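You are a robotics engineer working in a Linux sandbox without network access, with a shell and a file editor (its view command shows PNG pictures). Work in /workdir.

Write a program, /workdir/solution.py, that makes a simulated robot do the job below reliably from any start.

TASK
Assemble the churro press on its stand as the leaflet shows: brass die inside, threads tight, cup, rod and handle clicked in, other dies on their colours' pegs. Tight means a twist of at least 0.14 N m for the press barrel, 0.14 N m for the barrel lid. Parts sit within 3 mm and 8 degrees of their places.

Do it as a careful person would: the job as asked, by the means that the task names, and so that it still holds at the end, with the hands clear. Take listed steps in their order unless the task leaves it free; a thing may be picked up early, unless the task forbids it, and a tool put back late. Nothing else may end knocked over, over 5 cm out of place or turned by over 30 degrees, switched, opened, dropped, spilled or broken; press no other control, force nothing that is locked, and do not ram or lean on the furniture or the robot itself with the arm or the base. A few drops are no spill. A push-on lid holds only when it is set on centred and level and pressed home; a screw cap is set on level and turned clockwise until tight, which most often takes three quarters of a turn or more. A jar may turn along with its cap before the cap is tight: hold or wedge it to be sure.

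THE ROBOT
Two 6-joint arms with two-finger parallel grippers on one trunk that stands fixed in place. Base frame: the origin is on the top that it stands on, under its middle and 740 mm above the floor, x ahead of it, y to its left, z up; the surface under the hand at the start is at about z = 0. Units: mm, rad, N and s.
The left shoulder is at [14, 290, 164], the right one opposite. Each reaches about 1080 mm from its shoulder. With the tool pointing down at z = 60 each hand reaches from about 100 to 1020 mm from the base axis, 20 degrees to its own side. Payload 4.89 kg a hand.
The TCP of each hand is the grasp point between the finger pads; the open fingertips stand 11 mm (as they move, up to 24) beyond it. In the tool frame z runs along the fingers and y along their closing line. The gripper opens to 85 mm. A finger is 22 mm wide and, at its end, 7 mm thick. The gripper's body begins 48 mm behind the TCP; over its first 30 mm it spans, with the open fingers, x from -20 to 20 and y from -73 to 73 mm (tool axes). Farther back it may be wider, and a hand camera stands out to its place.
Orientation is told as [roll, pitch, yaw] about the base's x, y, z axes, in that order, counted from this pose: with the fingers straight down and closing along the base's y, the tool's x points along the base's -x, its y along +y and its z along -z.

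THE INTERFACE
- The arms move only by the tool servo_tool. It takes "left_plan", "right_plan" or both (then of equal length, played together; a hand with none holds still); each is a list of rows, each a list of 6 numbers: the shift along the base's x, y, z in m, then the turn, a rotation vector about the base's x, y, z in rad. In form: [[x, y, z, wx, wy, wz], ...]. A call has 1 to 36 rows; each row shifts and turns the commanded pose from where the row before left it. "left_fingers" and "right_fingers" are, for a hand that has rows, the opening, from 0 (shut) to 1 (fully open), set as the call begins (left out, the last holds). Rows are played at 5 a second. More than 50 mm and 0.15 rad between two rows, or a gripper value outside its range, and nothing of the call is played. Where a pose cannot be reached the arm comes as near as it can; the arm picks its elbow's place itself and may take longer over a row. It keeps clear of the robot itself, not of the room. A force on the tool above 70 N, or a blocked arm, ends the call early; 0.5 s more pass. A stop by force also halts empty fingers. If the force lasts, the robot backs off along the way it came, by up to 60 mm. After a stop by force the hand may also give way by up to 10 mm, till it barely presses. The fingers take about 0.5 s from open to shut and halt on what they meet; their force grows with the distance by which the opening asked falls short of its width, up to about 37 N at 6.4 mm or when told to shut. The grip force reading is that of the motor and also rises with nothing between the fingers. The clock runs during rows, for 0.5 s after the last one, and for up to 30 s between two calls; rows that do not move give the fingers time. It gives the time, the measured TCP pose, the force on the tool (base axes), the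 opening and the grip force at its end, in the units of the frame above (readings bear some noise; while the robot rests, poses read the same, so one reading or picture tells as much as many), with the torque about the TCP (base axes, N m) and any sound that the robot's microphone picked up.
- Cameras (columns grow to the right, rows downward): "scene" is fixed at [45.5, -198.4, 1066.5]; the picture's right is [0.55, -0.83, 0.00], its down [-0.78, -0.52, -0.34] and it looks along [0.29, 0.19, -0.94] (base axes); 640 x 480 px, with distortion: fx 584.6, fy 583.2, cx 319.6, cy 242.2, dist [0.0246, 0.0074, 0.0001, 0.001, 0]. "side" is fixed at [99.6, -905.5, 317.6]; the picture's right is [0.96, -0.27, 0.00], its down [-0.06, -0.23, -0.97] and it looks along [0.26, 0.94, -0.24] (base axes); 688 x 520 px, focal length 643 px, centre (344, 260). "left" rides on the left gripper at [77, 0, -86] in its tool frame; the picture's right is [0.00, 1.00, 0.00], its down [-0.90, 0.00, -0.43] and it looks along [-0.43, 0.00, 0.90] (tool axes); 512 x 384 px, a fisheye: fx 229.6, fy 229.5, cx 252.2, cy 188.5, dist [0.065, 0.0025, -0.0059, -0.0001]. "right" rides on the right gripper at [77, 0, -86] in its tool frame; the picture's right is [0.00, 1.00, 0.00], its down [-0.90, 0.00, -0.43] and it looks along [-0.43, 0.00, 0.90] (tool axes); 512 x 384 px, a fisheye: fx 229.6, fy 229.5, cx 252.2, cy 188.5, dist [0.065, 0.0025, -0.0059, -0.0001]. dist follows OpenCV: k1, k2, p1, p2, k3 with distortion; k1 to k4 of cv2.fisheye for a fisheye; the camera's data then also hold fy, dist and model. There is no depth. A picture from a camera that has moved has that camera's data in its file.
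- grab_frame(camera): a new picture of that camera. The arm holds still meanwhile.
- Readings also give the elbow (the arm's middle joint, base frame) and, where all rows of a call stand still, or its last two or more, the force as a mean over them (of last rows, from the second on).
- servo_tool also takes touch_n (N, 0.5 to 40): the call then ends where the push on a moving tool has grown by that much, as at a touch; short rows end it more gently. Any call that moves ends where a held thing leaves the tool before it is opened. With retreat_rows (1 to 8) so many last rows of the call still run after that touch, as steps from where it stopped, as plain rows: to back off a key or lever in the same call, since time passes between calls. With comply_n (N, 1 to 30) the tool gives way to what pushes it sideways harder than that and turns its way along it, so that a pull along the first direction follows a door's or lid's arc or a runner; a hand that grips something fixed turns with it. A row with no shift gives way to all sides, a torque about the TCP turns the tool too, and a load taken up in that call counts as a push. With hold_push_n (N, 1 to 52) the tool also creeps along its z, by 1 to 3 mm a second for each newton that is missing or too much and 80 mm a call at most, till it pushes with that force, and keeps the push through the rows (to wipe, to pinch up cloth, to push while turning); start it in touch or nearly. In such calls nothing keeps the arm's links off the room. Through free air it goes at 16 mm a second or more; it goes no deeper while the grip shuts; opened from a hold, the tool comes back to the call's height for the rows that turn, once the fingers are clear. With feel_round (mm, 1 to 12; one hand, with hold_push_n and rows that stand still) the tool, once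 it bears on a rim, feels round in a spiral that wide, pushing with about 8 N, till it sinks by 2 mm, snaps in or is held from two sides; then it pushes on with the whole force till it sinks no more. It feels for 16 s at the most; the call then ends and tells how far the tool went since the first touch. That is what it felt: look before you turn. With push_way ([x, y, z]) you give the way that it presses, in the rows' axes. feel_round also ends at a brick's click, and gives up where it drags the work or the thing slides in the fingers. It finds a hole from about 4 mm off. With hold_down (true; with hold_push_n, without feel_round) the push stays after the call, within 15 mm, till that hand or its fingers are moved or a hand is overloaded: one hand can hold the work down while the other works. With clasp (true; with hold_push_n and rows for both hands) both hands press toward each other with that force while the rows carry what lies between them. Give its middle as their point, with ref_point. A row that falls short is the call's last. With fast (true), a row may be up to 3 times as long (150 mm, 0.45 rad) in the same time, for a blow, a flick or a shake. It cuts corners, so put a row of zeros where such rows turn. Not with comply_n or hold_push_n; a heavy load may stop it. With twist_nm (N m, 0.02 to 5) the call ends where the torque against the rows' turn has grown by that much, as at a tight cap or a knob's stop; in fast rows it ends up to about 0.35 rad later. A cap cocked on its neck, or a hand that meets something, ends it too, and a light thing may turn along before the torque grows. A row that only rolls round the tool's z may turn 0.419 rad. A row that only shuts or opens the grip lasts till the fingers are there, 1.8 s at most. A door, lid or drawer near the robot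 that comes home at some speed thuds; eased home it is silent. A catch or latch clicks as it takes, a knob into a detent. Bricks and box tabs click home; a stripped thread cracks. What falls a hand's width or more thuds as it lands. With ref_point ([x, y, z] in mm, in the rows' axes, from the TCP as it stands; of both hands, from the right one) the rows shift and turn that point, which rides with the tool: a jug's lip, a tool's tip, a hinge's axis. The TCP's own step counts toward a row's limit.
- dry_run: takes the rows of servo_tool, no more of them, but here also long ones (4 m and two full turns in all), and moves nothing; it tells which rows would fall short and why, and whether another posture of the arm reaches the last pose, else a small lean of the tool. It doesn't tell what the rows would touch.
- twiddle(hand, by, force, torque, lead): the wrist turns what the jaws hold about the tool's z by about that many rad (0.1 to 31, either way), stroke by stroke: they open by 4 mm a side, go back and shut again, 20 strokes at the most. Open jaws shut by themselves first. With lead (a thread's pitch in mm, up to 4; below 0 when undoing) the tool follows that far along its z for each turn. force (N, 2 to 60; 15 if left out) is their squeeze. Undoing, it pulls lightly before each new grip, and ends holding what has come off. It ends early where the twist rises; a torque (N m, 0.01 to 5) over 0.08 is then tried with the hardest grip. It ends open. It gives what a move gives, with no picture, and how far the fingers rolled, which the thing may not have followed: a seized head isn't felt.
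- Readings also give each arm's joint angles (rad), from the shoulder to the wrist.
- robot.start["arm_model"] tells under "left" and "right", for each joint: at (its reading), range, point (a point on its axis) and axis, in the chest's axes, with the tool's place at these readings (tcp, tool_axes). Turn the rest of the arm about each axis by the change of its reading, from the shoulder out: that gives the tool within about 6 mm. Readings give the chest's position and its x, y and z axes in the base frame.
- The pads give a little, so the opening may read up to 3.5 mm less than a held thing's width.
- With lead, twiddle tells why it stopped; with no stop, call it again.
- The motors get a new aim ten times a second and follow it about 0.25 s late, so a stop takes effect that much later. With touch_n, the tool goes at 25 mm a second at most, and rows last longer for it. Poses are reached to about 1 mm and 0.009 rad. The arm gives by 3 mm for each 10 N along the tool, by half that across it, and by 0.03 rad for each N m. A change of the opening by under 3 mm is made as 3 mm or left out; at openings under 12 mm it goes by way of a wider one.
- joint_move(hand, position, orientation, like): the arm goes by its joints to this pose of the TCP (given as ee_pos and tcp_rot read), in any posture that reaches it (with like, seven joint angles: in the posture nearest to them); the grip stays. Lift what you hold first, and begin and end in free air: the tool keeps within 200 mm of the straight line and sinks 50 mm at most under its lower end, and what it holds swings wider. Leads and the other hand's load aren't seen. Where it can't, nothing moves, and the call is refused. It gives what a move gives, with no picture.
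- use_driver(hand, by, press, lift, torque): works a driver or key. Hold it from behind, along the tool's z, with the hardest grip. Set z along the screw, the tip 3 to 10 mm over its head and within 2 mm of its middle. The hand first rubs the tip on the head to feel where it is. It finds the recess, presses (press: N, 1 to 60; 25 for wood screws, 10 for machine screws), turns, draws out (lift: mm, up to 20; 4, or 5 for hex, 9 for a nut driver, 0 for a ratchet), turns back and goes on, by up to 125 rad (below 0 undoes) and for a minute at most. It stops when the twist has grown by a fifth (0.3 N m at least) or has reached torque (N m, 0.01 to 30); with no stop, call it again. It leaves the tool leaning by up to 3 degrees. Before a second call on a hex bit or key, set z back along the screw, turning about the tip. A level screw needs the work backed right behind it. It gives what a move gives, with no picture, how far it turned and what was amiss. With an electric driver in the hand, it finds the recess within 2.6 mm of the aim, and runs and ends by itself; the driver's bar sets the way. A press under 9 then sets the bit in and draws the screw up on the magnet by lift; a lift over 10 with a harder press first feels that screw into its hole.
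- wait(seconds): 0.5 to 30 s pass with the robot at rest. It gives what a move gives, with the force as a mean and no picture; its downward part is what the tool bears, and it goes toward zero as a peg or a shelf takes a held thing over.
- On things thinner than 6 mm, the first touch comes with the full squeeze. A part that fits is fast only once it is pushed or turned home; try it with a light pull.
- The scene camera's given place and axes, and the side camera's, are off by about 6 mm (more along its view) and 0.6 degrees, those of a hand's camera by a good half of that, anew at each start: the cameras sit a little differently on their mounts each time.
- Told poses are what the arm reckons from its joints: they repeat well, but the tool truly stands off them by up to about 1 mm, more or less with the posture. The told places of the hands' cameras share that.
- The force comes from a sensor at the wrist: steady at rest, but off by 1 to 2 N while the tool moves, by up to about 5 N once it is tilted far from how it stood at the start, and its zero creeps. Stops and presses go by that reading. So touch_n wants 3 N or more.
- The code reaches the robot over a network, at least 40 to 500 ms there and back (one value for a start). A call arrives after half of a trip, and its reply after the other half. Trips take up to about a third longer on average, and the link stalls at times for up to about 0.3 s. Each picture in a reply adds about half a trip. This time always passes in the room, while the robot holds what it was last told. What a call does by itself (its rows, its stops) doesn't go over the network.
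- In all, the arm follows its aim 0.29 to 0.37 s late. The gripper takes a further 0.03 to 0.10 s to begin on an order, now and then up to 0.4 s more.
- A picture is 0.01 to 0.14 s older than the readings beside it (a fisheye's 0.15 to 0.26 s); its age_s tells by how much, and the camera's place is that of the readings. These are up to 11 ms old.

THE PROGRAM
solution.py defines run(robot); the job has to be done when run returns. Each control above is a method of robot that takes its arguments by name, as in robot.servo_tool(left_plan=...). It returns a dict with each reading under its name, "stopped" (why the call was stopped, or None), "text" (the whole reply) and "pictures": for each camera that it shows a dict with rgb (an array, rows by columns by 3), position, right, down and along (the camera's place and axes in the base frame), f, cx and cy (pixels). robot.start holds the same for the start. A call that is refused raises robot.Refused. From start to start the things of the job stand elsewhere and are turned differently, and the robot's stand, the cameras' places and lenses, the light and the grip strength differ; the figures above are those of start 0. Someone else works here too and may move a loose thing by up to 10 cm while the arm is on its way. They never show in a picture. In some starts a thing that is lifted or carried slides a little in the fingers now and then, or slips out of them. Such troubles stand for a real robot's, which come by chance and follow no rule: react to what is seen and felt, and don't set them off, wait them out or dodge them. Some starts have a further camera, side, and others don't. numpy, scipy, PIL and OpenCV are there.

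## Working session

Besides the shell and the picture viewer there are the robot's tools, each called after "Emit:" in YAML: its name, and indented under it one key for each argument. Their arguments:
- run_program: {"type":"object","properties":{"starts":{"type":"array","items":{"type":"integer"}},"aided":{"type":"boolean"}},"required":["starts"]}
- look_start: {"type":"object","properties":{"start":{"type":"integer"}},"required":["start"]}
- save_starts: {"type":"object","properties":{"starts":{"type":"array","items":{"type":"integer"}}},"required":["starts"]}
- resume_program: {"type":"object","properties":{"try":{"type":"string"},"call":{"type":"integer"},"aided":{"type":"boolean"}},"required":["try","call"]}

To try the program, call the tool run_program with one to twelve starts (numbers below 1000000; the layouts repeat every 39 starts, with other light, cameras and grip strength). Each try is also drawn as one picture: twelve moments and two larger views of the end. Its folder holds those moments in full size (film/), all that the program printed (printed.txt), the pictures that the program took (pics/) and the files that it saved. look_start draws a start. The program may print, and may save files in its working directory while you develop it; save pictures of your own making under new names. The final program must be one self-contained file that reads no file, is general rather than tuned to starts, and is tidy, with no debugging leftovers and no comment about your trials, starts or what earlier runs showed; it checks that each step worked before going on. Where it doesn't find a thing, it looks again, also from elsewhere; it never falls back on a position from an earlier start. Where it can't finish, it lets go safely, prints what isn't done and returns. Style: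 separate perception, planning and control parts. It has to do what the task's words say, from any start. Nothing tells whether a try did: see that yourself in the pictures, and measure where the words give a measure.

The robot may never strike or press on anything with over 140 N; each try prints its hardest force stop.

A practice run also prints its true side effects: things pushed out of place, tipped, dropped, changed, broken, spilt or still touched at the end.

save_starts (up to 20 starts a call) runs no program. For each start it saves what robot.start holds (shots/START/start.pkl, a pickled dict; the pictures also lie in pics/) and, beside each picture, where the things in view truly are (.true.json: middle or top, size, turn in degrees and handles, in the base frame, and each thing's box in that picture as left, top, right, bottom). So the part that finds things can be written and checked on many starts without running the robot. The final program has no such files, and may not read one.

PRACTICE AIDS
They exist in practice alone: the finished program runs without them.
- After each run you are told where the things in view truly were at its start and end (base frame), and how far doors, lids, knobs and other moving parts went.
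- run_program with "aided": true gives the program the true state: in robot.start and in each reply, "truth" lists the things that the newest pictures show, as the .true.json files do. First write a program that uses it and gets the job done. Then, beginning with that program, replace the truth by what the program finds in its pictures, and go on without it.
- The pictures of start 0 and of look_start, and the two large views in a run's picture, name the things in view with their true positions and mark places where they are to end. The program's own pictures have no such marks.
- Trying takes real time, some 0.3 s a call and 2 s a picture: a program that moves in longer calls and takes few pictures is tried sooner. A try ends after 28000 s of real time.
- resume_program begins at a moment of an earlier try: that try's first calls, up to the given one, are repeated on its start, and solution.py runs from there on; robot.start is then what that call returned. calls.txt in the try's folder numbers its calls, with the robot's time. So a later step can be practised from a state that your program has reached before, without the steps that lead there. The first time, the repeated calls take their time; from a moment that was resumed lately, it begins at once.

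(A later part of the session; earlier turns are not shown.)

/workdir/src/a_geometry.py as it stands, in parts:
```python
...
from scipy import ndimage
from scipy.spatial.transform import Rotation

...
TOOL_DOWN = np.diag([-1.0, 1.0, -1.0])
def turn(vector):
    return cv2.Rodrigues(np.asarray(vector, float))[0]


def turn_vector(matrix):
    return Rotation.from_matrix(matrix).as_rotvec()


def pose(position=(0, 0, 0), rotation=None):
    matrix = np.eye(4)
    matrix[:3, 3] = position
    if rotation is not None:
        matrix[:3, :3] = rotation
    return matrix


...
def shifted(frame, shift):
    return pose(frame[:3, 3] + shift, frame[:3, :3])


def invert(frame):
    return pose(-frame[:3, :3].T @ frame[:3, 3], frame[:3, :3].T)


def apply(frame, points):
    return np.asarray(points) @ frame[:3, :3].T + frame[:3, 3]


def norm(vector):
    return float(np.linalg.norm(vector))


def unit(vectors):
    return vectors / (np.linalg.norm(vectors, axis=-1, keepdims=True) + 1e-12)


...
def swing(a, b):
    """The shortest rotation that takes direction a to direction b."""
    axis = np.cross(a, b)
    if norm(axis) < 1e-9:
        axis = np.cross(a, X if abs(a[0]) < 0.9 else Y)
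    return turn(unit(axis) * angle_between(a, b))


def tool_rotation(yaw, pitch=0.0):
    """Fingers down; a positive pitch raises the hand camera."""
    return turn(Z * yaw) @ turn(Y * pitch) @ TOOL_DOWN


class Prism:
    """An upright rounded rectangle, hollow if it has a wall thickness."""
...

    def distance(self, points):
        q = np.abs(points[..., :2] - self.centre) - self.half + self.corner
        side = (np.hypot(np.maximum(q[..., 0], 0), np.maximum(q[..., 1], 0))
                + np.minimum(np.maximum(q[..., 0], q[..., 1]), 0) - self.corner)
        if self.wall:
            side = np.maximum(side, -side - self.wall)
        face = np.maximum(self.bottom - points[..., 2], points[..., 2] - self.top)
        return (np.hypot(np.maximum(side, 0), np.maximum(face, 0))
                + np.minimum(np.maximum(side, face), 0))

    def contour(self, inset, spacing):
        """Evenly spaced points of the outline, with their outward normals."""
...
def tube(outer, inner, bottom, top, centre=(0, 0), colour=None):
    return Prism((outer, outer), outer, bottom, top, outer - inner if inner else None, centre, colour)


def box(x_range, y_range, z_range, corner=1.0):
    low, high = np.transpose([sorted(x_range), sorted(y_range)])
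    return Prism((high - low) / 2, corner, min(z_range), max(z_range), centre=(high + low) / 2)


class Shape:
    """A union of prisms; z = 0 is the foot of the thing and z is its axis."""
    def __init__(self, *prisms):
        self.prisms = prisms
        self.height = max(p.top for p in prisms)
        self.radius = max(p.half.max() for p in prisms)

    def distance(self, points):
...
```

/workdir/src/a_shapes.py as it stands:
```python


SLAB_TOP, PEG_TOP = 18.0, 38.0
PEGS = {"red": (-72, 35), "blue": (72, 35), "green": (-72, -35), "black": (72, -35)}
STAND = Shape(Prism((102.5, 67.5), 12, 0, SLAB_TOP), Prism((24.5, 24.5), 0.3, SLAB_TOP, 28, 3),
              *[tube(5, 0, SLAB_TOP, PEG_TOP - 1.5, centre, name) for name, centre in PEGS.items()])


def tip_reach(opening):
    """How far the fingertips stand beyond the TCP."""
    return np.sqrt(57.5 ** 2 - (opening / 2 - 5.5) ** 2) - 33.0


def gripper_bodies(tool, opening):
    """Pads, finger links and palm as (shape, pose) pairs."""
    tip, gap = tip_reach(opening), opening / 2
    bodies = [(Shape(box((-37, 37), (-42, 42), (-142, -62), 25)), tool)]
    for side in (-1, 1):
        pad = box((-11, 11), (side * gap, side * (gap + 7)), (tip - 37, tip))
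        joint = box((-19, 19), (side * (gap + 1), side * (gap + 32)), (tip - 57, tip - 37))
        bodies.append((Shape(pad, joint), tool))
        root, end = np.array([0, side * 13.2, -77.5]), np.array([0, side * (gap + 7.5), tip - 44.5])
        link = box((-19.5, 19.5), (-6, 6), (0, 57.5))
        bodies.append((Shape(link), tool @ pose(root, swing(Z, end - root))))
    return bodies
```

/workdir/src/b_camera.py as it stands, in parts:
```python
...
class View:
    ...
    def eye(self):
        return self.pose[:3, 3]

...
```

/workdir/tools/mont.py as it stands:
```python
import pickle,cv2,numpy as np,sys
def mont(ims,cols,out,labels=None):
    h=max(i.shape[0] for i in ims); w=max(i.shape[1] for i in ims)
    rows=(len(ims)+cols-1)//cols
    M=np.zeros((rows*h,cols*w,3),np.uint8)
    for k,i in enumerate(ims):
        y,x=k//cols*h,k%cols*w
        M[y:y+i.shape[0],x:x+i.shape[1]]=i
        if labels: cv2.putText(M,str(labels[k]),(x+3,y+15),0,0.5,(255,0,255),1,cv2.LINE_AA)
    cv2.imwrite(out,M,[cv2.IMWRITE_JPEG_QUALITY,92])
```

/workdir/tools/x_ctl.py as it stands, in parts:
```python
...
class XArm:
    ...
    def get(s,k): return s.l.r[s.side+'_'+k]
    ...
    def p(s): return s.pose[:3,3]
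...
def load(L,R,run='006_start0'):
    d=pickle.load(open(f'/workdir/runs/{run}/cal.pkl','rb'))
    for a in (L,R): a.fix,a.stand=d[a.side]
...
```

View /workdir/view/a.jpg

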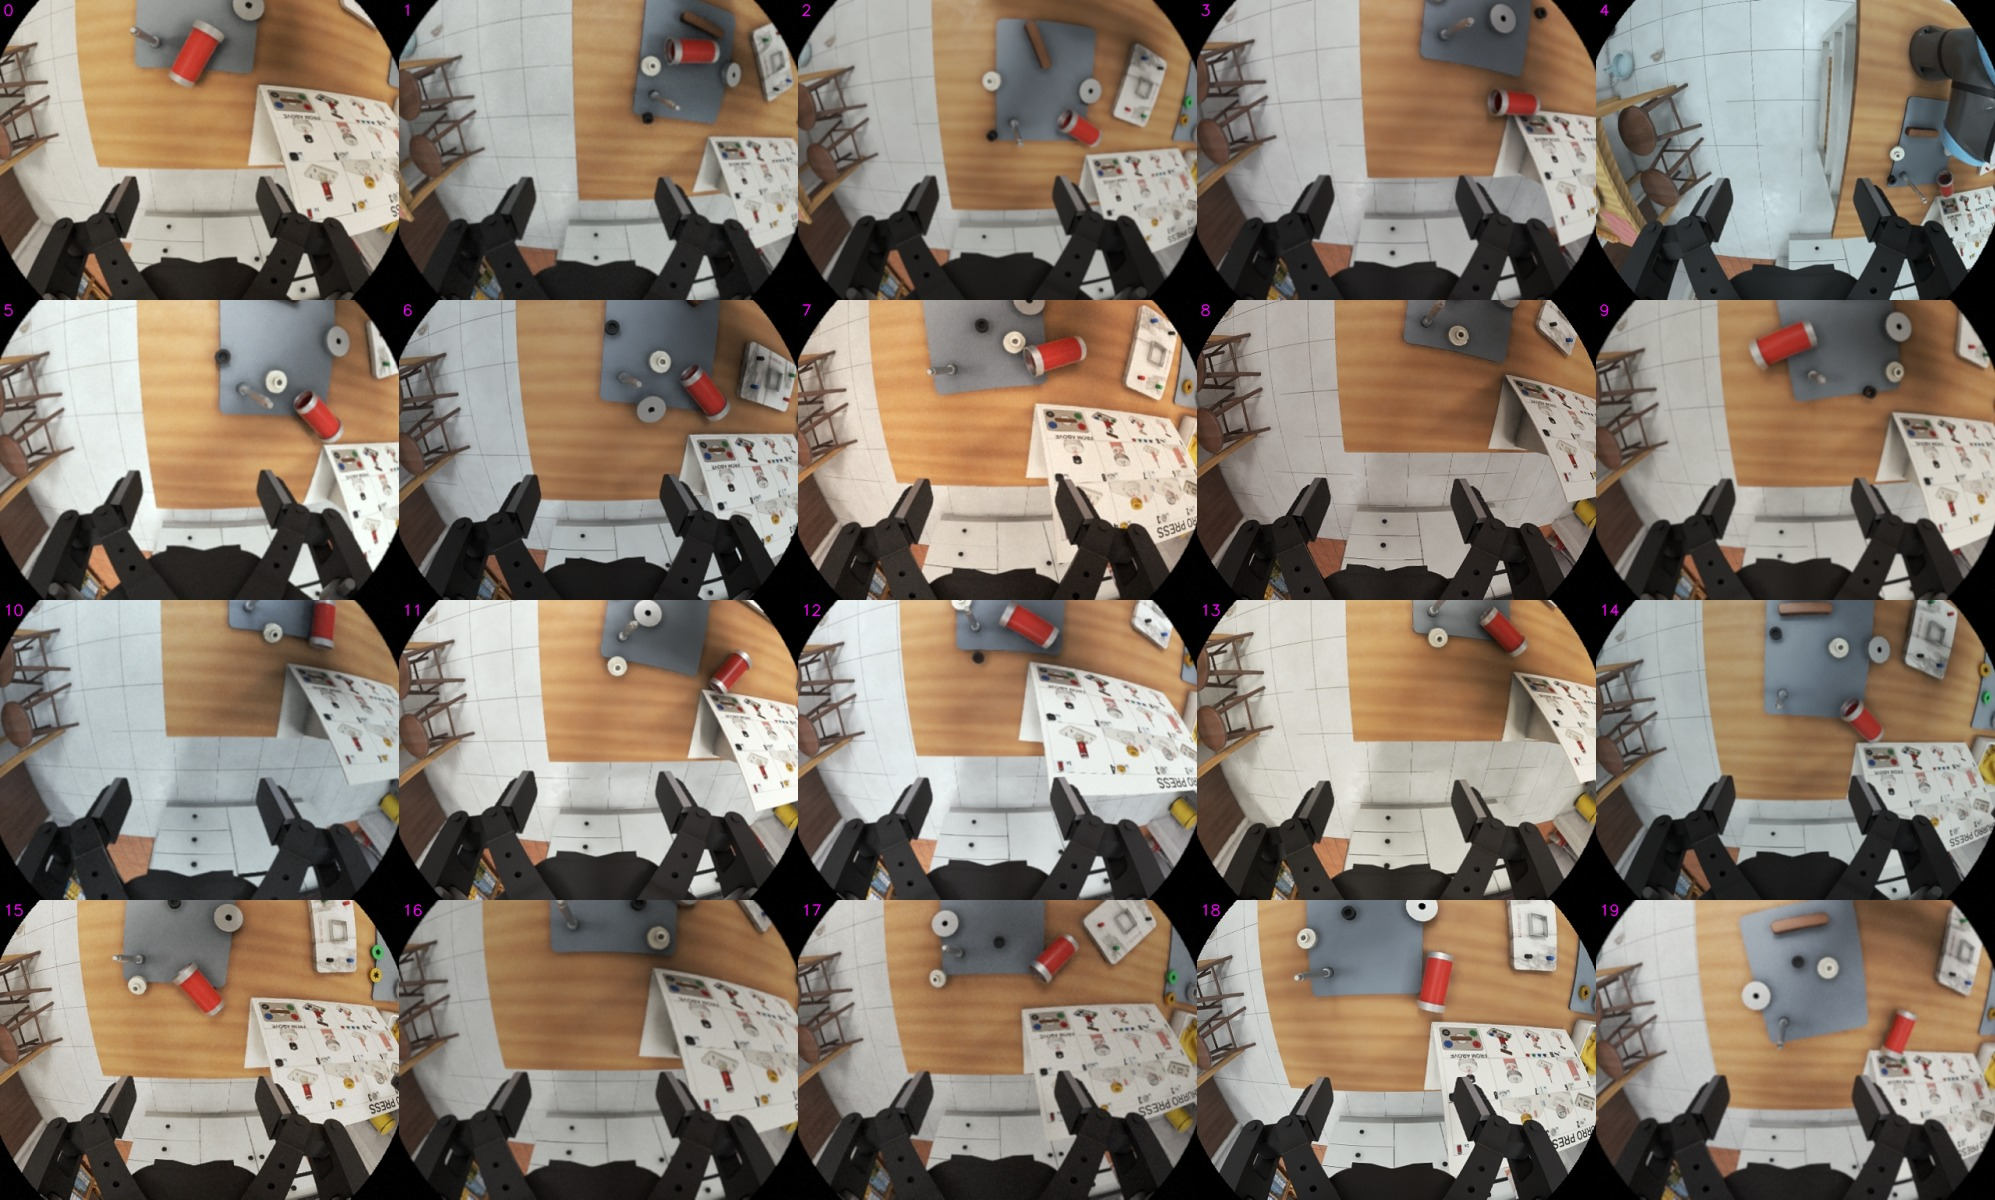

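```bash
cd /workdir; python3 - <<'EOF'
import sys; sys.path.insert(0,'tools')
import json,glob,pickle,numpy as np
names=set()
for s in range(29):
    T={}
    for f in sorted(glob.glob(f'shots/{s}/pics/000_*.true.json')):
        for t in json.load(open(f))['things']:
            T[(t['name'],tuple(t.get('size',())))]=t; names.add(t['name'])
    d=pickle.load(open(f'shots/{s}/start.pkl','rb'))
    out=[]
    for (n,sz),t in sorted(T.items()):
        if any(k in n for k in('leaflet','basin','board')): out.append(f"{n.split()[-1][:5]}{[int(v) for v in t['centre'][:2]]} {int(t['yaw'])} {[int(v) for v in sz]}")
        if 'shirt' in n: out.append(f"shirt{int(t['top_z'])}")
    print(s,' '.join(out).replace(', ',','),'| L',np.round(d['left_ee_pos']).astype(int).tolist(),'R',np.round(d['right_ee_pos']).astype(int).tolist(), np.round(d['chest position']).tolist())
print(names)
EOF
cut -c1-200 runs/015_start0/printed.txt | tail -42
```

```text
0 board[352,-315] -93 [235,290,19] leafl[620,20] -90 [420,193,265] shirt115 | L [552, 103, 250] R [569, -316, 284] [-0.0, -0.0, 164.0]
1 board[369,329] -95 [235,290,8] board[373,-316] -94 [235,290,19] leafl[657,-7] -89 [420,193,265] | L [556, 72, 313] R [482, -530, 324] [-0.0, -0.0, 164.0]
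2 board[370,308] -91 [235,290,8] board[375,-315] -90 [235,290,19] leafl[651,44] -87 [420,193,265] | L [555, 79, 332] R [417, -435, 338] [0.0, 0.0, 164.0]
3 board[375,335] -90 [235,290,8] board[360,-335] -95 [235,290,19] leafl[681,-31] -89 [420,193,265] | L [467, 86, 351] R [587, -511, 288] [0.0, -0.0, 164.0]
4 leafl[635,-20] -90 [420,193,265] shirt115 | L [560, 29, 309] R [206, -782, 342] [-0.0, -0.0, 164.0]
5 board[375,235] -90 [235,290,8] board[377,-415] -89 [235,290,19] leafl[678,-56] -88 [420,193,265] | L [386, -48, 339] R [509, -571, 246] [-0.0, -0.0, 164.0]
6 board[323,-339] -94 [235,290,19] leafl[622,-42] -88 [420,193,265] shirt115 | L [551, 105, 327] R [469, -470, 278] [0.0, 0.0, 164.0]
7 board[375,327] -90 [235,290,8] board[382,-319] -84 [235,290,19] leafl[657,-1] -91 [420,193,265] | L [543, 143, 272] R [556, -297, 300] [0.0, -0.0, 164.0]
8 board[375,335] -90 [235,290,8] board[393,-304] -96 [235,290,19] leafl[676,9] -92 [420,193,265] | L [552, 98, 339] R [650, -455, 314] [-0.0, 0.0, 164.0]
9 board[357,343] -90 [235,290,8] board[396,-332] -80 [235,290,19] leafl[672,7] -91 [420,193,265] | L [548, 118, 278] R [565, -429, 286] [-0.0, 0.0, 164.0]
10 leafl[635,-79] -90 [420,193,265] basin[605,425] -90 [290,220,60] shirt115 | L [598, 115, 272] R [630, -501, 341] [-0.0, -0.0, 164.0]
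11 board[386,-307] -98 [235,290,19] leafl[670,20] -90 [420,193,265] | L [555, 81, 336] R [611, -450, 330] [-0.0, -0.0, 164.0]
12 board[320,-269] -92 [235,290,19] leafl[602,-28] -95 [420,193,265] shirt115 | L [540, 150, 314] R [579, -309, 336] [0.0, -0.0, 164.0]
13 leafl[627,38] -88 [420,193,265] basin[616,414] -89 [290,220,60] shirt115 | L [641, 97, 259] R [625, -476, 336] [-0.0, 0.0, 164.0]
14 board[316,-366] -92 [235,290,19] leafl[624,-43] -89 [420,193,265] shirt115 | L [560, 41, 281] R [426, -425, 324] [-0.0, -0.0, 164.0]
15 board[324,-282] -95 [235,290,19] leafl[590,96] -88 [420,193,265] | L [550, 109, 281] R [506, -242, 329] [-0.0, -0.0, 164.0]
16 board[325,-265] -90 [235,290,19] leafl[605,14] -93 [420,193,265] shirt115 | L [590, 168, 284] R [568, -302, 273] [-0.0, 0.0, 164.0]
17 board[300,-259] -90 [235,290,19] leafl[608,31] -84 [420,193,265] | L [548, 118, 338] R [500, -255, 353] [-0.0, -0.0, 164.0]
18 board[371,-227] -90 [235,290,19] leafl[677,126] -91 [420,193,265] | L [397, 835, 291] R [535, -167, 298] [0.0, -0.0, 164.0]
19 board[369,299] -88 [235,290,8] board[389,-383] -78 [235,290,19] leafl[676,-15] -92 [420,193,265] | L [475, 9, 275] R [452, -418, 309] [0.0, 0.0, 164.0]
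20 board[382,-329] -93 [235,290,19] leafl[648,41] -88 [420,193,265] shirt115 | L [628, 56, 258] R [567, -568, 280] [0.0, -0.0, 164.0]
21 board[331,-310] -90 [235,290,19] leafl[595,30] -89 [420,193,265] | L [557, 64, 336] R [520, -496, 331] [-0.0, -0.0, 164.0]
22 board[375,-315] -90 [235,290,19] leafl[651,-52] -95 [420,193,265] | L [558, 55, 349] R [557, -465, 259] [-0.0, -0.0, 164.0]
23 board[340,-416] -102 [235,290,19] leafl[670,-80] -90 [420,193,265] | L [560, -21, 336] R [457, -390, 316] [0.0, 0.0, 164.0]
24 board[375,335] -90 [235,290,8] board[387,-297] -92 [235,290,19] leafl[675,30] -88 [420,193,265] | L [549, 114, 294] R [598, -381, 290] [0.0, 0.0, 164.0]
25 board[330,-362] -90 [235,290,19] leafl[601,-31] -86 [420,193,265] | L [388, -24, 331] R [511, -590, 318] [0.0, 0.0, 164.0]
26 board[380,236] -90 [235,290,8] board[350,-410] -88 [235,290,19] leafl[635,-121] -90 [420,193,265] | L [387, -30, 328] R [357, -520, 258] [0.0, -0.0, 164.0]
27 board[312,-276] -94 [235,290,19] leafl[615,32] -85 [420,193,265] shirt115 | L [592, 175, 305] R [563, -284, 278] [0.0, -0.0, 164.0]
28 board[375,-315] -90 [235,290,19] leafl[653,-44] -87 [420,193,265] | L [474, 10, 294] R [544, -541, 266] [-0.0, 0.0, 164.0]
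{'brass churro die', 'piston', 'churro press board', 'piston rod', 'yellow t-shirt', 'press barrel', 'cross handle', 'green churro die', 'marble stand', 'buffer ring', 'barrel lid', 'red churro die', 'washing basin', 'black churro die', 'blue churro die', 'churro press leaflet', 'nozzle cup'}
   located [226.26  87.04  71.  ] 0.77 144
   truth piston rod ([226.0, 87.0, 139.0], -60.0, 0, [71.0, 206.0])
   located [ 370.8  -222.82    8.  ] 0.7 192
shut right p [ 371.  -222.7   30.9] rot [0.0, -0.004, -0.007] F [-0.4, -0.1, 0.0] T [0.0, -0.06, 0.03] w 58.1 36.0 | None {}
   held [-0.01  0.98  0.56] [-0.2   0.41] 0.57 260
hover right p [226.4  87.2 232. ] rot [-0.001, -0.012, 0.592] F [0.1, -0.5, -0.7] T [0.08, 0.03, 0.02] w 58.1 36.6 | None {}
   truth barrel lid ([225.0, 87.0, 218.0], -46.0, 1, [209.0, 227.0])
   truth piston rod ([226.0, 87.0, 139.0], -60.0, 0, [71.0, 206.0])
touch right p [226.3  87.1 167.9] rot [0.0, -0.011, 0.592] F [-0.9, -0.2, 0.8] T [0.02, -0.1, 0.02] w 58.1 36.5 | stopped in row 24 (right hand): the force on the tool changed by as much as was asked;
   truth barrel lid ([225.0, 87.0, 154.0], -46.0, 0, [145.0, 162.0])
regrip right p [226.2  87.1 167.7] rot [0.005, -0.014, -2.492] F [-0.3, 0.7, -0.1] T [-0.09, -0.04, 0.03] w 58.4 36.3 | None {}
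1.4 [226.3  86.5 167.2] [-1.2, -1.0, 4.9] [-0.07, 0.01, 0.05] None None
2.8 [225.8  86.6 166.4] [-3.6, -2.9, 4.9] [-0.05, -0.01, 0.05] None None
4.2 [225.4  86.9 165.9] [-4.9, 0.4, 5.3] [-0.06, -0.01, 0.04] None None
5.6 [226.   86.9 165.2] [-2.2, 1.8, 5.0] [-0.02, 0.01, 0.05] None None
   truth barrel lid ([225.0, 87.0, 151.0], -6.0, 0, [142.0, 160.0])
regrip right p [226.3  87.  163.9] rot [0.004, -0.01, -2.489] F [-0.6, 0.2, -0.2] T [0.0, -0.06, 0.02] w 58.8 36.5 | None {}
7.0 [226.3  86.4 163.2] [-0.8, -0.5, 2.0] [-0.01, 0.03, 0.05] None None
8.4 [225.6  86.5 162.7] [-3.9, -3.0, 2.7] [-0.03, -0.07, 0.05] None None
9.8 [225.4  86.8 161.9] [-5.7, -0.5, 4.9] [0.02, -0.07, 0.05] None None
11.2 [225.8  86.8 161.4] [-2.2, 3.1, 4.6] [-0.14, -0.01, 0.05] None None
   truth barrel lid ([225.0, 87.0, 148.0], 33.0, 0, [140.0, 157.0])
regrip right p [226.2  87.  159.8] rot [0.004, -0.012, -2.487] F [-0.2, 0.2, 0.0] T [0.0, -0.02, 0.03] w 58.8 36.3 | None {}
12.6 [226.3  86.5 159.2] [-1.2, -0.2, 0.2] [0.01, -0.03, -0.21] stopped in row 10 (right hand): the torque grew by the amount asked; the commanded pose is now the measured one None
   truth barrel lid ([225.0, 87.0, 148.0], -38.0, 0, [139.0, 156.0])
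[0.003, -0.011, 2.56] [0.02, -0.04, -0.01] None None
[0.004, -0.01, 2.557] [0.0, -0.01, 0.24] None None
[0.004, -0.011, 2.545] [0.0, -0.06, 0.26] None None
[0.004, -0.01, 2.534] [-0.06, -0.09, 0.26] None None
[0.004, -0.011, 2.524] [-0.14, -0.01, 0.26] None None
[0.003, -0.01, 2.515] [-0.1, -0.02, 0.27] None None
[0.004, -0.011, 2.505] [-0.04, 0.0, 0.25] None None
[0.004, -0.01, 2.494] [-0.07, -0.05, 0.26] None None
[0.003, -0.01, 2.484] [0.0, -0.04, 0.27] None None
[0.004, -0.011, 2.473] [-0.03, 0.01, 0.26] None None
   truth barrel lid ([225.0, 87.0, 148.0], -43.0, 0, [139.0, 156.0])
   truth piston rod ([226.0, 87.0, 139.0], -60.0, 0, [71.0, 206.0])
   truth press barrel ([225.0, 87.0, 94.0], 177.0, 0, [39.0, 149.0])
   truth marble stand ([225.0, 87.0, 19.0], 169.0, 0, [0.0, 38.0])
```

```bash
cd /workdir; python3 - <<'EOF'
import sys; sys.path.insert(0,'tools')
from mont import mont
import cv2,pickle
ims=[];lab=[]
for s in range(29):
    d=pickle.load(open(f'shots/{s}/start.pkl','rb'))
    if 'side' in d['pictures'] and len(ims)<6: ims.append(d['pictures']['side']['rgb'][...,::-1]); lab.append(s)
mont(ims,3,'view/a.jpg',lab)
EOF
```

```text
(no output)
```

View /workdir/view/a.jpg

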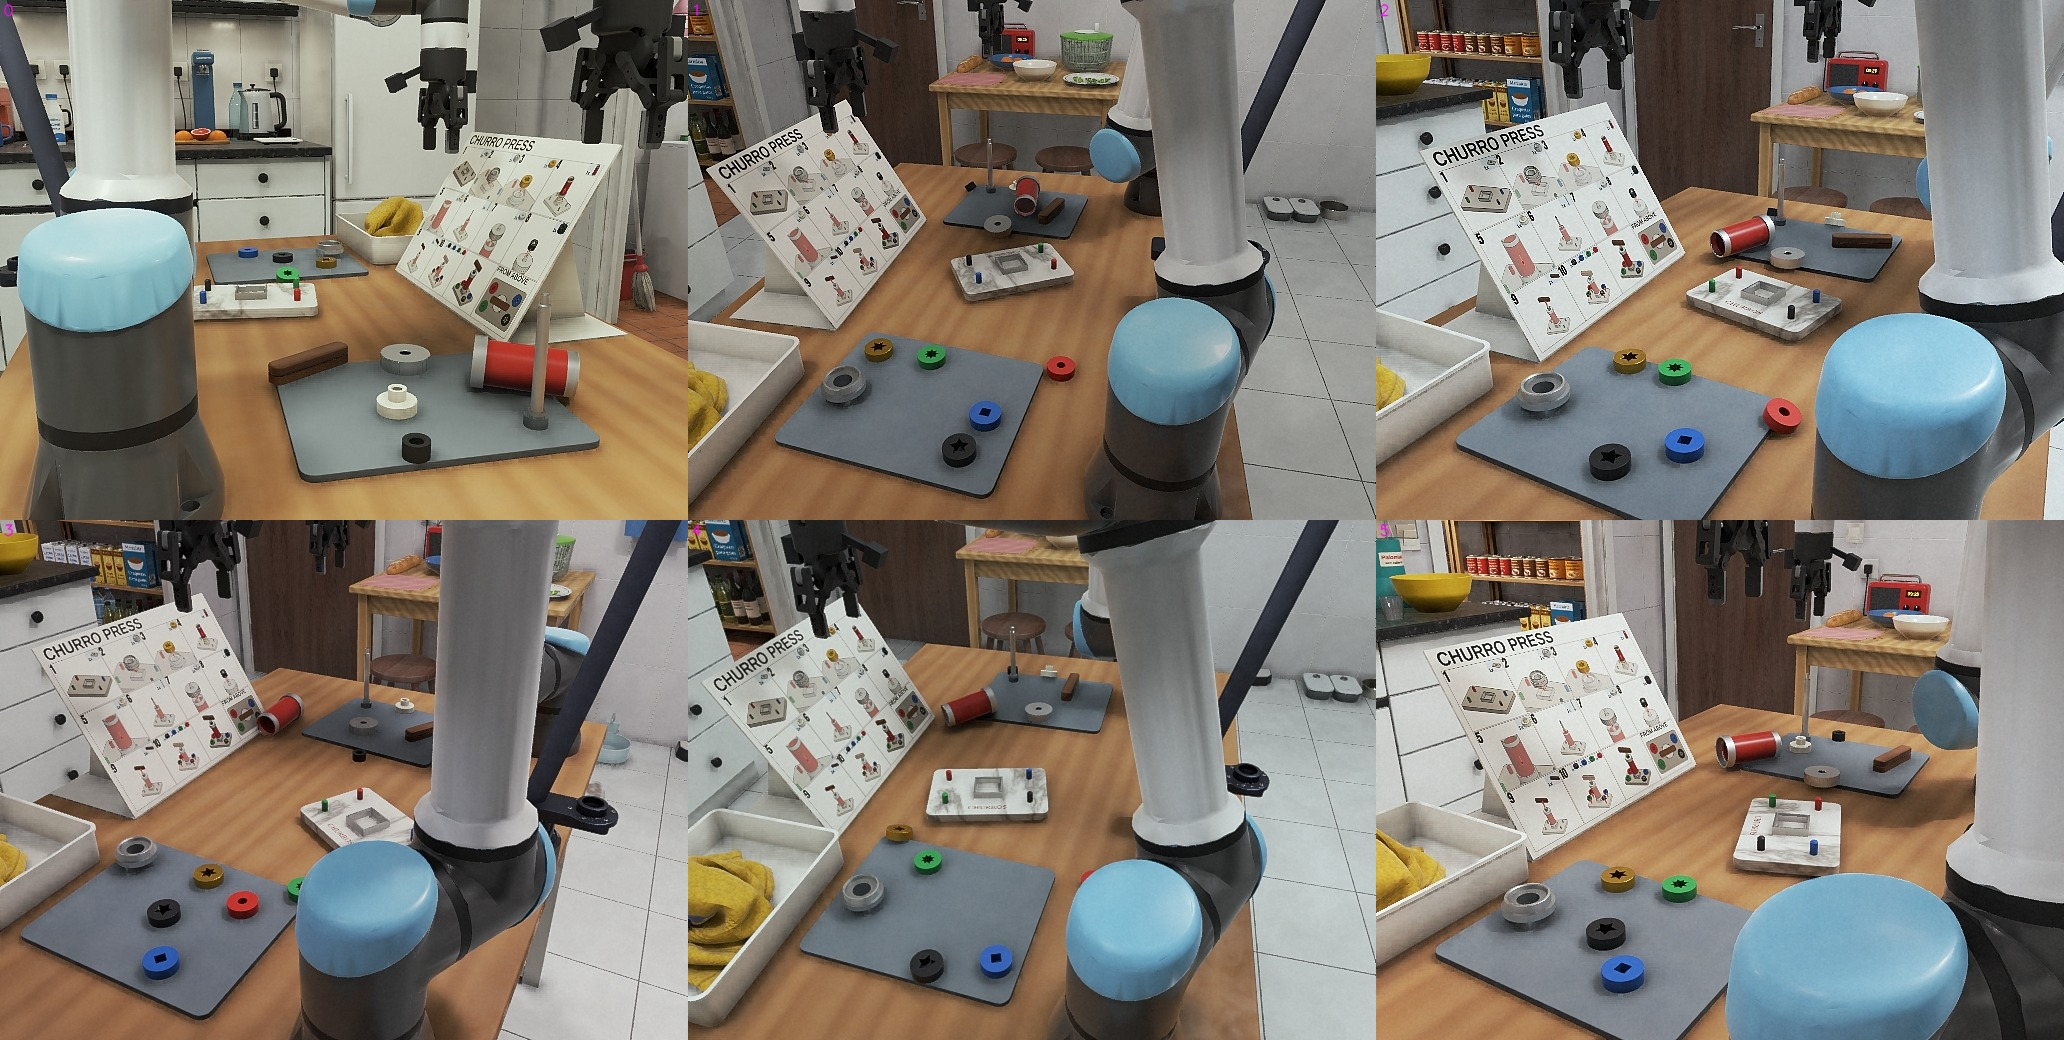

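```bash
cd /workdir; mkdir -p old; cp -r src old/src_ctx1; git init -q 2>/dev/null; rm src/a_shapes.py; mv src/b_camera.py src/c_camera.py
python3 - <<'EOF'
import re
s=open('/workdir/src/a_geometry.py').read()
s=s.replace('''def pose(position=(0, 0, 0), rotation=None):
    matrix = np.eye(4)
    matrix[:3, 3] = position
    if rotation is not None:
        matrix[:3, :3] = rotation
    return matrix
''','''def pose(position=(0, 0, 0), rotation=np.eye(3)):
    """A 4 x 4 frame, or a stack of them."""
    matrix = np.zeros(np.broadcast_shapes(np.shape(position)[:-1], np.shape(rotation)[:-2]) + (4, 4))
    matrix[..., :3, :3], matrix[..., :3, 3], matrix[..., 3, 3] = rotation, position, 1
    return matrix
''')
s=s.replace('''    return pose(frame[:3, 3] + shift, frame[:3, :3])
''','''    return pose(frame[..., :3, 3] + shift, frame[..., :3, :3])
''')
s=s.replace('''    return np.asarray(points) @ frame[:3, :3].T + frame[:3, 3]
''','''    moved = np.asarray(points) @ np.swapaxes(frame[..., :3, :3], -1, -2)
    return moved + (frame[:3, 3] if frame.ndim == 2 else frame[..., None, :3, 3])
''')
s=s.replace('''        self.height = max(p.top for p in prisms)
        self.radius = max(p.half.max() for p in prisms)
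''','''        self.low = np.min([p.low for p in prisms], axis=0)
        self.high = np.max([p.high for p in prisms], axis=0)
        self.height, self.middle = self.high[2], (self.low + self.high) / 2
''')
s+='''
    def skin(self, spacing):
        """Points on the outer walls."""
        rings = [(p.contour(0, min(spacing, p.half.min()))[0], z) for p in self.prisms
                 for z in np.linspace(p.bottom, p.top, int((p.top - p.bottom) / spacing) + 2)]
        return np.vstack([np.column_stack([flat, np.full(len(flat), z)]) for flat, z in rings])


class Spheres:
    """A rough body made of balls."""

    def __init__(self, centres, radii):
        self.centres, self.radii = centres, radii
        self.low, self.high = (centres - radii[:, None]).min(axis=0), (centres + radii[:, None]).max(axis=0)

    def distance(self, points):
        return (cdist(points, self.centres) - self.radii).min(axis=1)
'''
s=s.replace('from scipy.spatial.transform','from scipy.spatial.distance import cdist\nfrom scipy.spatial.transform')
open('/workdir/src/a_geometry.py','w').write(s)
EOF
cat > src/b_things.py <<'EOF'


# ============================================================================
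# The things
# ============================================================================

SLAB_TOP, BOARD_TOP = 18.0, 8.0
PEGS = {"red": (-72, 35), "blue": (72, 35), "green": (-72, -35), "black": (72, -35)}
STAND = Shape(Prism((102.5, 67.5), 12, 0, SLAB_TOP), Prism((24.5, 24.5), 0.3, SLAB_TOP, 28, 3),
              *[tube(5, 0, SLAB_TOP, 36.5, centre, name) for name, centre in PEGS.items()])
BOARD = Shape(Prism((117.5, 145), 12, 0, BOARD_TOP))
ROD_HOLDER = Shape(tube(11, 0, 0, 11))
LEAFLET = Shape(box((0, 193), (-210, 210), (0, 3)), box((60, 170), (-150, 150), (0, 90)))
LEAFLET_FACE = Shape(box((0, 313), (-210, 210), (-3, 0)))
LEAFLET_SLOPE = pose(rotation=turn(-Y * 1.01))
MAST = Shape(tube(60, 0, 0, 600))


class Part:
    """One piece of the kit.

    bands:  (width, bottom, top) of the walls by which it may be gripped
    seat:   the place of its foot in the stand's frame when it is mounted
    rest:   the height of its foot when it is set on, before any push or turn
    entry:  the height of its foot at which it first meets the press
    order:  how often it looks the same in a full turn, 0 if it is round
    """

    def __init__(self, name, colour, shape, bands, seat, entry, rest=None, order=0, joint="loose", reversible=False):
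        self.name, self.colour, self.shape, self.bands = name, colour, shape, bands
        self.seat, self.entry, self.rest = np.array(seat, float), entry, seat[2] if rest is None else rest
        self.order, self.joint, self.reversible = order, joint, reversible
        self.skin = shape.skin(9)


def die(colour, seat, entry):
    return Part(f"{colour} die", colour, Shape(tube(20.25, 6.25, 0, 14)), [(40.5, 0, 14)], seat, entry, reversible=True)


CUP = Part("nozzle cup", "steel", Shape(Prism((20, 20), 4, 0, 12), tube(29, 12, 12, 22), tube(25, 21.7, 22, 30),
                                        tube(21.7, 12, 22, 24)),
           [(58, 12, 22)], (0, 0, 19), entry=28, rest=20, order=4, joint="snap")
BRASS_DIE = die("brass", (0, 0, 43), entry=49)
BARREL = Part("press barrel", "red", Shape(tube(28.7, 25.5, 0, 14, colour="steel"), tube(25.3, 22, 14, 100),
                                           tube(25.3, 22, 100, 110, colour="steel")),
              [(50.6, 16, 110)], (0, 0, 39), entry=57, rest=45, joint="thread")
PISTON = Part("piston", "white", Shape(tube(21, 0, 0, 14), tube(9.5, 4.75, 14, 26)),
              [(19, 14, 26), (42, 0, 14)], (0, 0, 57), entry=149, rest=134, joint="slide")
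ROD = Part("piston rod", "steel", Shape(tube(4.2, 0, 0, 12), tube(8.3, 0, 12, 15), tube(6, 0, 15, 125),
                                        tube(4.2, 0, 125, 135)),
           [(12, 17, 125)], (0, 0, 71), entry=149, rest=72, joint="snap")
LID = Part("barrel lid", "steel", Shape(tube(29.5, 6.75, 11, 17), tube(29.5, 26, 0, 11)),
           [(59, 0, 17)], (0, 0, 139), entry=206, rest=145, joint="thread")
RING = Part("buffer ring", "black", Shape(tube(12.8, 6.6, 0, 16)),
            [(25.6, 0, 16)], (0, 0, 156), entry=206, reversible=True)
HANDLE = Part("cross handle", "brown", Shape(Prism((55, 12), 8, 0, 22)),
              [(24, 0, 22)], (0, 0, 196), entry=206, rest=197, order=2, joint="snap")
SPARE_DIES = [die(colour, (*PEGS[colour], SLAB_TOP), entry=38) for colour in ("black", "blue", "green", "red")]
PARTS = [CUP, BRASS_DIE, BARREL, PISTON, ROD, LID, RING, HANDLE, *SPARE_DIES]

FULL_OPENING = 85.0
CAMERA_PLACE = np.array([77.0, 0.0, -86.0])


def tip_reach(opening):
    """How far the fingertips stand beyond the TCP."""
    return np.sqrt(57.5 ** 2 - (opening / 2 - 5.5) ** 2) - 33.0


def gripper_bodies(tool, opening):
    """Pads, finger links and palm as (shape, pose) pairs."""
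    tip, gap = tip_reach(opening), opening / 2
    bodies = [(Shape(box((-37, 37), (-42, 42), (-142, -62), 25)), tool)]
    for side in (-1, 1):
        pad = box((-11, 11), (side * gap, side * (gap + 7)), (tip - 37, tip))
        joint = box((-19, 19), (side * (gap + 1), side * (gap + 32)), (tip - 57, tip - 37))
        bodies.append((Shape(pad, joint), tool))
        root, end = np.array([0, side * 13.2, -77.5]), np.array([0, side * (gap + 7.5), tip - 44.5])
        link = box((-19.5, 19.5), (-6, 6), (0, 57.5))
        bodies.append((Shape(link), tool @ pose(root, swing(Z, end - root))))
    return bodies


def hand_spheres(opening):
    """Centres and radii, in the tool frame, of balls that outline the hand and its camera."""
    tip, gap = tip_reach(opening), opening / 2
    finger = [(x, y, tip - back, 0) for x in (-11, -4, 4, 11) for y in (gap, gap + 7) for back in (0, 6, 14, 25)]
    finger += [(x, gap + 9, tip - 33, 8) for x in (-5, 5)]
    finger += [(x, gap + y, tip - 47, 13) for x in (-9, 9) for y in (14, 23)]
    finger += [(x, 13 + (gap - 5) * t, -77 + (tip + 33) * t, 9) for x in (-12, 0, 12) for t in (0.35, 0.7)]
    finger += [(0, 50 + (gap - 28) * t, -92 + (tip + 35) * t, 17) for t in (0, 0.4, 0.8)]
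    finger += [(x, 18, z, 26) for x in (-14, 14) for z in (-88, -120)]
    middle = [(0, 0, -87, 25), (82, 0, -98, 38), (50, 0, -120, 24), (0, 0, -155, 48), (0, 0, -200, 50), (0, 0, -248, 60)]
    balls = np.vstack([finger, np.multiply(finger, (1, -1, 1, 1)), middle])
    return balls[:, :3], balls[:, 3]
EOF
cat > src/e_planning.py <<'EOF'


# ============================================================================
# Planning
# ============================================================================

FAR = 30.0            # gaps are not told apart beyond this
LEAST_GAP = 1.2       # between the fingers and anything that they are not to touch
ROUTE_GAP = 18.0      # kept while travelling
APPROACH = 60.0       # length of the straight way to a grasp
HOVER = 14.0          # of a part over the press, before it is lowered


class Scene:
    """Where the things are, as last seen."""

    def __init__(self):
        self.stand, self.boards, self.fixtures = None, [], [(MAST, pose())]
        self.clutter = []
        self.loose, self.mounted = {}, {}

    def press(self):
        """The stand with what is mounted on it, as one shape in the stand's frame."""
        return Shape(*STAND.prisms, *(p.moved(foot) for part, foot in self.mounted.items() for p in part.shape.prisms))

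    def solids(self, without=None):
        """The known bodies that stand up from the table and the boards."""
        bodies = [(part.shape, frame) for part, frame in self.loose.items() if part is not without]
        if self.stand is not None and without is not STAND:
            bodies.append((self.press(), self.stand))
        return bodies + self.fixtures

    def obstacles(self, without=None):
        return self.solids(without) + self.clutter + [(BOARD, frame) for frame in self.boards]

    def ground(self, point):
        """The height of the table or board under a point."""
        on_board = any(BOARD.distance(apply(invert(frame), (point[0], point[1], 4))) < 0 for frame in self.boards)
        return BOARD_TOP if on_board else 0.0


def gaps(points, radii, bodies):
    """For each set of balls its least distance from the table and from each body."""
    radii = np.broadcast_to(radii, points.shape[:-1])
    columns = [np.minimum((points[..., 2] - radii).min(axis=-1), FAR)]
    reach = radii[..., None] + FAR
    for shape, frame in bodies:
        local = apply(invert(frame), points)
        near = np.all(np.abs(local - (shape.low + shape.high) / 2) < (shape.high - shape.low) / 2 + reach, axis=-1)
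        gap = np.full(near.shape, FAR)
        gap[near] = shape.distance(local[near]) - radii[near]
        columns.append(np.minimum(gap.min(axis=-1), FAR))
    return np.stack(columns, axis=-1)


def crowding(gap, comfort, least=LEAST_GAP):
    """A cost that grows as gaps fall under comfort, and is infinite under least."""
    return np.where(gap.min(axis=-1) < least, np.inf, (np.maximum(1 - gap / comfort, 0) ** 2).sum(axis=-1))


class Posture:
    """The elbow-up posture of an arm for a stack of tool poses."""

    UPPER_ARM, FOREARM, WRIST, HAND, OFFSET, ROLL_LIMIT = 425.0, 392.0, 100.0, 242.0, 134.0, 2.95

    def __init__(self, base, tools):
        along = tools[..., :3, 2]
        self.base, self.tools = base, tools
        self.hub = tools[..., :3, 3] - self.HAND * along
        inward = -np.sign(base[1]) * self.OFFSET
        flat = self.hub - base
        span = np.hypot(flat[..., 0], flat[..., 1])
        swivel = np.arctan2(flat[..., 1], flat[..., 0]) - np.arcsin(np.clip(inward / span, -1, 1))
        out = np.stack([np.cos(swivel), np.sin(swivel), 0 * swivel], axis=-1)
        across = np.cross(Z, out)
        self.link = unit(np.cross(along, across))
        self.sideways = inward * across
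        self.knuckle = self.hub - self.WRIST * self.link - self.sideways
        forward, up = ((self.knuckle - base) * out).sum(axis=-1), self.knuckle[..., 2] - base[2]
        stretch = (forward ** 2 + up ** 2 - self.UPPER_ARM ** 2 - self.FOREARM ** 2) / (2 * self.UPPER_ARM * self.FOREARM)
        bend = np.arccos(np.clip(stretch, -1, 1))
        lift = np.arctan2(forward, up) - np.arctan2(self.FOREARM * np.sin(bend), self.UPPER_ARM + self.FOREARM * np.cos(bend))
        self.elbow = base + self.UPPER_ARM * (np.sin(lift)[..., None] * out + np.cos(lift)[..., None] * Z)
        camera = tools[..., :3, 0]
        self.roll = np.arctan2((np.cross(self.link, camera) * along).sum(axis=-1), -(self.link * camera).sum(axis=-1))
        # Each margin is 0 at the edge of what the arm can do, and 1 where it is at ease.
        self.ease = np.min([(span - 200) / 80, (forward - 90) / 80, (2.76 - bend) / 0.2, (bend - 0.35) / 0.6,
                            (0.93 - np.abs((along * across).sum(axis=-1))) / 0.2, (self.link * out).sum(axis=-1) / 0.2,
                            (self.ROLL_LIMIT - np.abs(self.roll)) / 0.25], axis=0)

    def wrist_spheres(self):
        centres = [self.knuckle + self.sideways * t for t in (-0.1, 0.45, 1)]
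        centres += [self.knuckle + (self.elbow - self.knuckle) * t for t in (0.2, 0.4, 0.6)]
        return np.stack(centres, axis=-2), np.array([60, 52, 60, 50, 50, 50.0])

    def shoulder_spheres(self):
        foot = np.broadcast_to(self.base, self.hub.shape)
        centres = [foot - Z * 110, foot, foot + self.sideways * 0.55]
        centres += [foot + self.sideways + (self.elbow - foot) * t for t in np.linspace(0, 1, 8)]
        return np.stack(centres, axis=-2), np.array([85, 75, 68, 72, 62, 55, 55, 55, 55, 60, 65.0])

    def spheres(self, opening, load=np.zeros((0, 3))):
        """The balls of hand, wrist and forearm, and the points of a load given in the tool frame."""
        hand, hand_radii = hand_spheres(opening)
        wrist, wrist_radii = self.wrist_spheres()
        centres = np.concatenate([apply(self.tools, np.vstack([load, hand])), wrist], axis=-2)
        return centres, np.concatenate([np.zeros(len(load)), hand_radii, wrist_radii])

    def strain(self):
        """A cost for postures near the arm's limits or near its own shoulder; infinite beyond them."""
        hand = apply(self.tools, [(0, 0, 0), (0, 0, -75), (82, 0, -98), (0, 0, -160), (0, 0, -245)])
        shoulder, radii = self.shoulder_spheres()
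        apart = np.linalg.norm(hand[..., None, :] - shoulder[..., None, :, :], axis=-1) - radii
        ease = np.minimum(self.ease, ((apart.min(axis=-1) - (45, 65, 36, 45, 55)).min(axis=-1) - 15) / 40)
        return np.where(ease > 0, np.maximum(1 - ease, 0) ** 2, np.inf)


def lean(tools):
    """The angle of the fingers from straight down."""
    return np.arccos(np.clip(-tools[..., 2, 2], -1, 1))


def line(base, start, goal):
    """Tool poses on a straight line, with the wrist rolling the way that its limits allow."""
    ends = Posture(base, np.stack([start, goal]))
    tilt = turn_vector(swing(start[:3, 2], goal[:3, 2]))
    size = max(norm(goal[:3, 3] - start[:3, 3]) / 10, (norm(tilt) + abs(ends.roll[1] - ends.roll[0])) / 0.06)
    share = np.linspace(0, 1, int(size) + 2)[:, None]
    tools = pose(start[:3, 3] + share * (goal[:3, 3] - start[:3, 3]),
                 Rotation.from_rotvec(share * tilt).as_matrix() @ start[:3, :3])
    roll = ends.roll[0] + share * (ends.roll[1] - ends.roll[0])
    return tools @ pose(rotation=Rotation.from_rotvec((Posture(base, tools).roll[:, None] - roll) * Z).as_matrix())


def routes(base, start, goal, opening, load, bodies, floor):
    """Free ways from start to goal, lowest first; each is a list of straight legs.

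    On a long way the hand and its load stay higher than floor.
    """
    def survey(tools):
        posture = Posture(base, tools)
        centres, radii = posture.spheres(opening, load)
        return posture, gaps(centres, radii, bodies), (centres[..., 2] - radii).min(axis=-1)

    ends, end_gaps, lowest = survey(np.stack([start, goal]))
    wanted = np.minimum(end_gaps.min(axis=0), ROUTE_GAP) - 1.0
    if norm(goal[:2, 3] - start[:2, 3]) < 100:
        floor = 0
    heights = np.array([start[2, 3], goal[2, 3]])
    level = (heights + np.maximum(floor - lowest, 0)).min()
    middle = (start[:3, 3] + goal[:3, 3]) / 2
    outward = unit((middle - base) * (1, 1, 0))
    for detour, height in itertools.product((None, 90, -70, 180), np.arange(level, max(level, 400) + 1, 30)):
        tops = np.maximum(height, heights + np.maximum(floor - lowest, 0))
        corners = [start, shifted(start, Z * (tops[0] - heights[0])), shifted(goal, Z * (tops[1] - heights[1])), goal]
        if detour is not None:
            across = line(base, corners[1], corners[2])
            corners.insert(2, shifted(across[len(across) // 2], detour * outward))
        legs = [line(base, a, b) for a, b in zip(corners, corners[1:]) if not np.allclose(a, b)]
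        if not legs:
            yield legs
            return
        posture, gap, _ = survey(np.concatenate(legs))
        if np.all(gap >= wanted) and np.all(posture.ease > min(ends.ease.min(), 0) - 0.3):
            yield legs
EOF
python3 - <<'EOF'
s=open('/workdir/src/a_geometry.py').read()
s=s.replace('''    def distance(self, points):
        q = np.abs(points[..., :2]''','''    def moved(self, shift):
        return Prism(self.half, self.corner, self.bottom + shift[2], self.top + shift[2], self.wall,
                     self.centre + shift[:2], self.colour)

    def distance(self, points):
        q = np.abs(points[..., :2]''')
open('/workdir/src/a_geometry.py','w').write(s)
EOF
cat > /tmp/t.py <<'EOF'
exec(open('/workdir/tools/lib.py').read())
for s in (0,4,18,5):
    d=pickle.load(open(f'/workdir/shots/{s}/start.pkl','rb'))
    for side in ('left','right'):
        T=pose(d[side+'_ee_pos'],Rotation.from_euler('xyz',d[side+'_tcp_rot']).as_matrix()@TOOL_DOWN)
        m=d['arm_model'][side]; base=np.array(m['point'][0])+d['chest position']
        P=Posture(base,T)
        print(s,side,base,P.elbow,d[side+'_elbow'],P.roll,d[side+'_joint angles'],P.ease,P.strain())
        G=pose([330,100,120],tool_rotation(2.0,0.4)); L=line(base,T,G); print(len(L),np.abs(L[-1]-G).max(),np.abs(L[0]-T).max())
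EOF
python3 /tmp/t.py
```

```text
0 left [ 59.9 420.  164.1] [143.21 390.27 579.79] [140.9, 384.0, 579.8] 0.3467077196290093 [0.342, 0.209, 0.0, 1.588, 1.798, 1.573, 0.346] 2.0635595183096034 0.0
43 9.463541061904834e-13 0.0
0 right [  59.9 -420.   164.1] [  75.06 -420.9   588.83] [76.2, -414.0, 589.1] 0.05915473772458495 [-0.059, 0.035, 0.0, 1.696, 1.731, 1.573, -0.061] 2.2451363677568734 0.0
52 9.459100169806334e-13 0.0
4 left [ 60.  419.9 164.1] [176.47 363.49 568.92] [172.9, 357.0, 569.0] 0.45303825738406917 [0.452, 0.309, 0.0, 1.306, 1.616, 1.571, 0.452] 1.5935069039754381 0.0
41 9.459655281318646e-13 0.0
4 right [  60.  -420.1  164.1] [  56.07 -295.08  570.28] [63.0, -295.1, 570.1] 1.5413618163232308 [-1.541, -0.298, 0.0, 1.834, 1.534, 1.569, -1.543] 2.2084706476180846 0.0
93 9.461875727367897e-13 0.0
18 left [ 60.3 420.  163.9] [ 72.44 446.68 587.89] [78.9, 443.8, 587.9] -1.1436614457958787 [-1.143, 0.07, 0.0, 1.642, 1.712, 1.571, -1.143] 2.155463091218822 0.0
77 9.459655281318646e-13 0.0
18 right [  60.3 -420.   163.9] [  91.65 -412.43  587.67] [90.2, -406.0, 588.0] -0.2370867028513357 [0.236, 0.077, 0.0, 1.616, 1.693, 1.569, 0.236] 2.111289087386281 0.0
40 9.462985950392522e-13 0.0
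5 left [ 59.9 420.  163.8] [106.29 378.89 584.26] [102.1, 374.1, 583.8] 0.7251422597053699 [0.726, 0.147, 0.0, 1.435, 1.581, 1.573, 0.724] 1.8068953753299504 0.0
36 9.459655281318646e-13 0.0
5 right [  59.9 -420.   163.8] [  39.06 -405.39  588.04] [44.1, -400.0, 587.9] 0.6093493459966697 [-0.613, -0.059, 0.0, 1.888, 1.831, 1.569, -0.611] 2.564891135678868 0.0
72 9.459655281318646e-13 0.0
```

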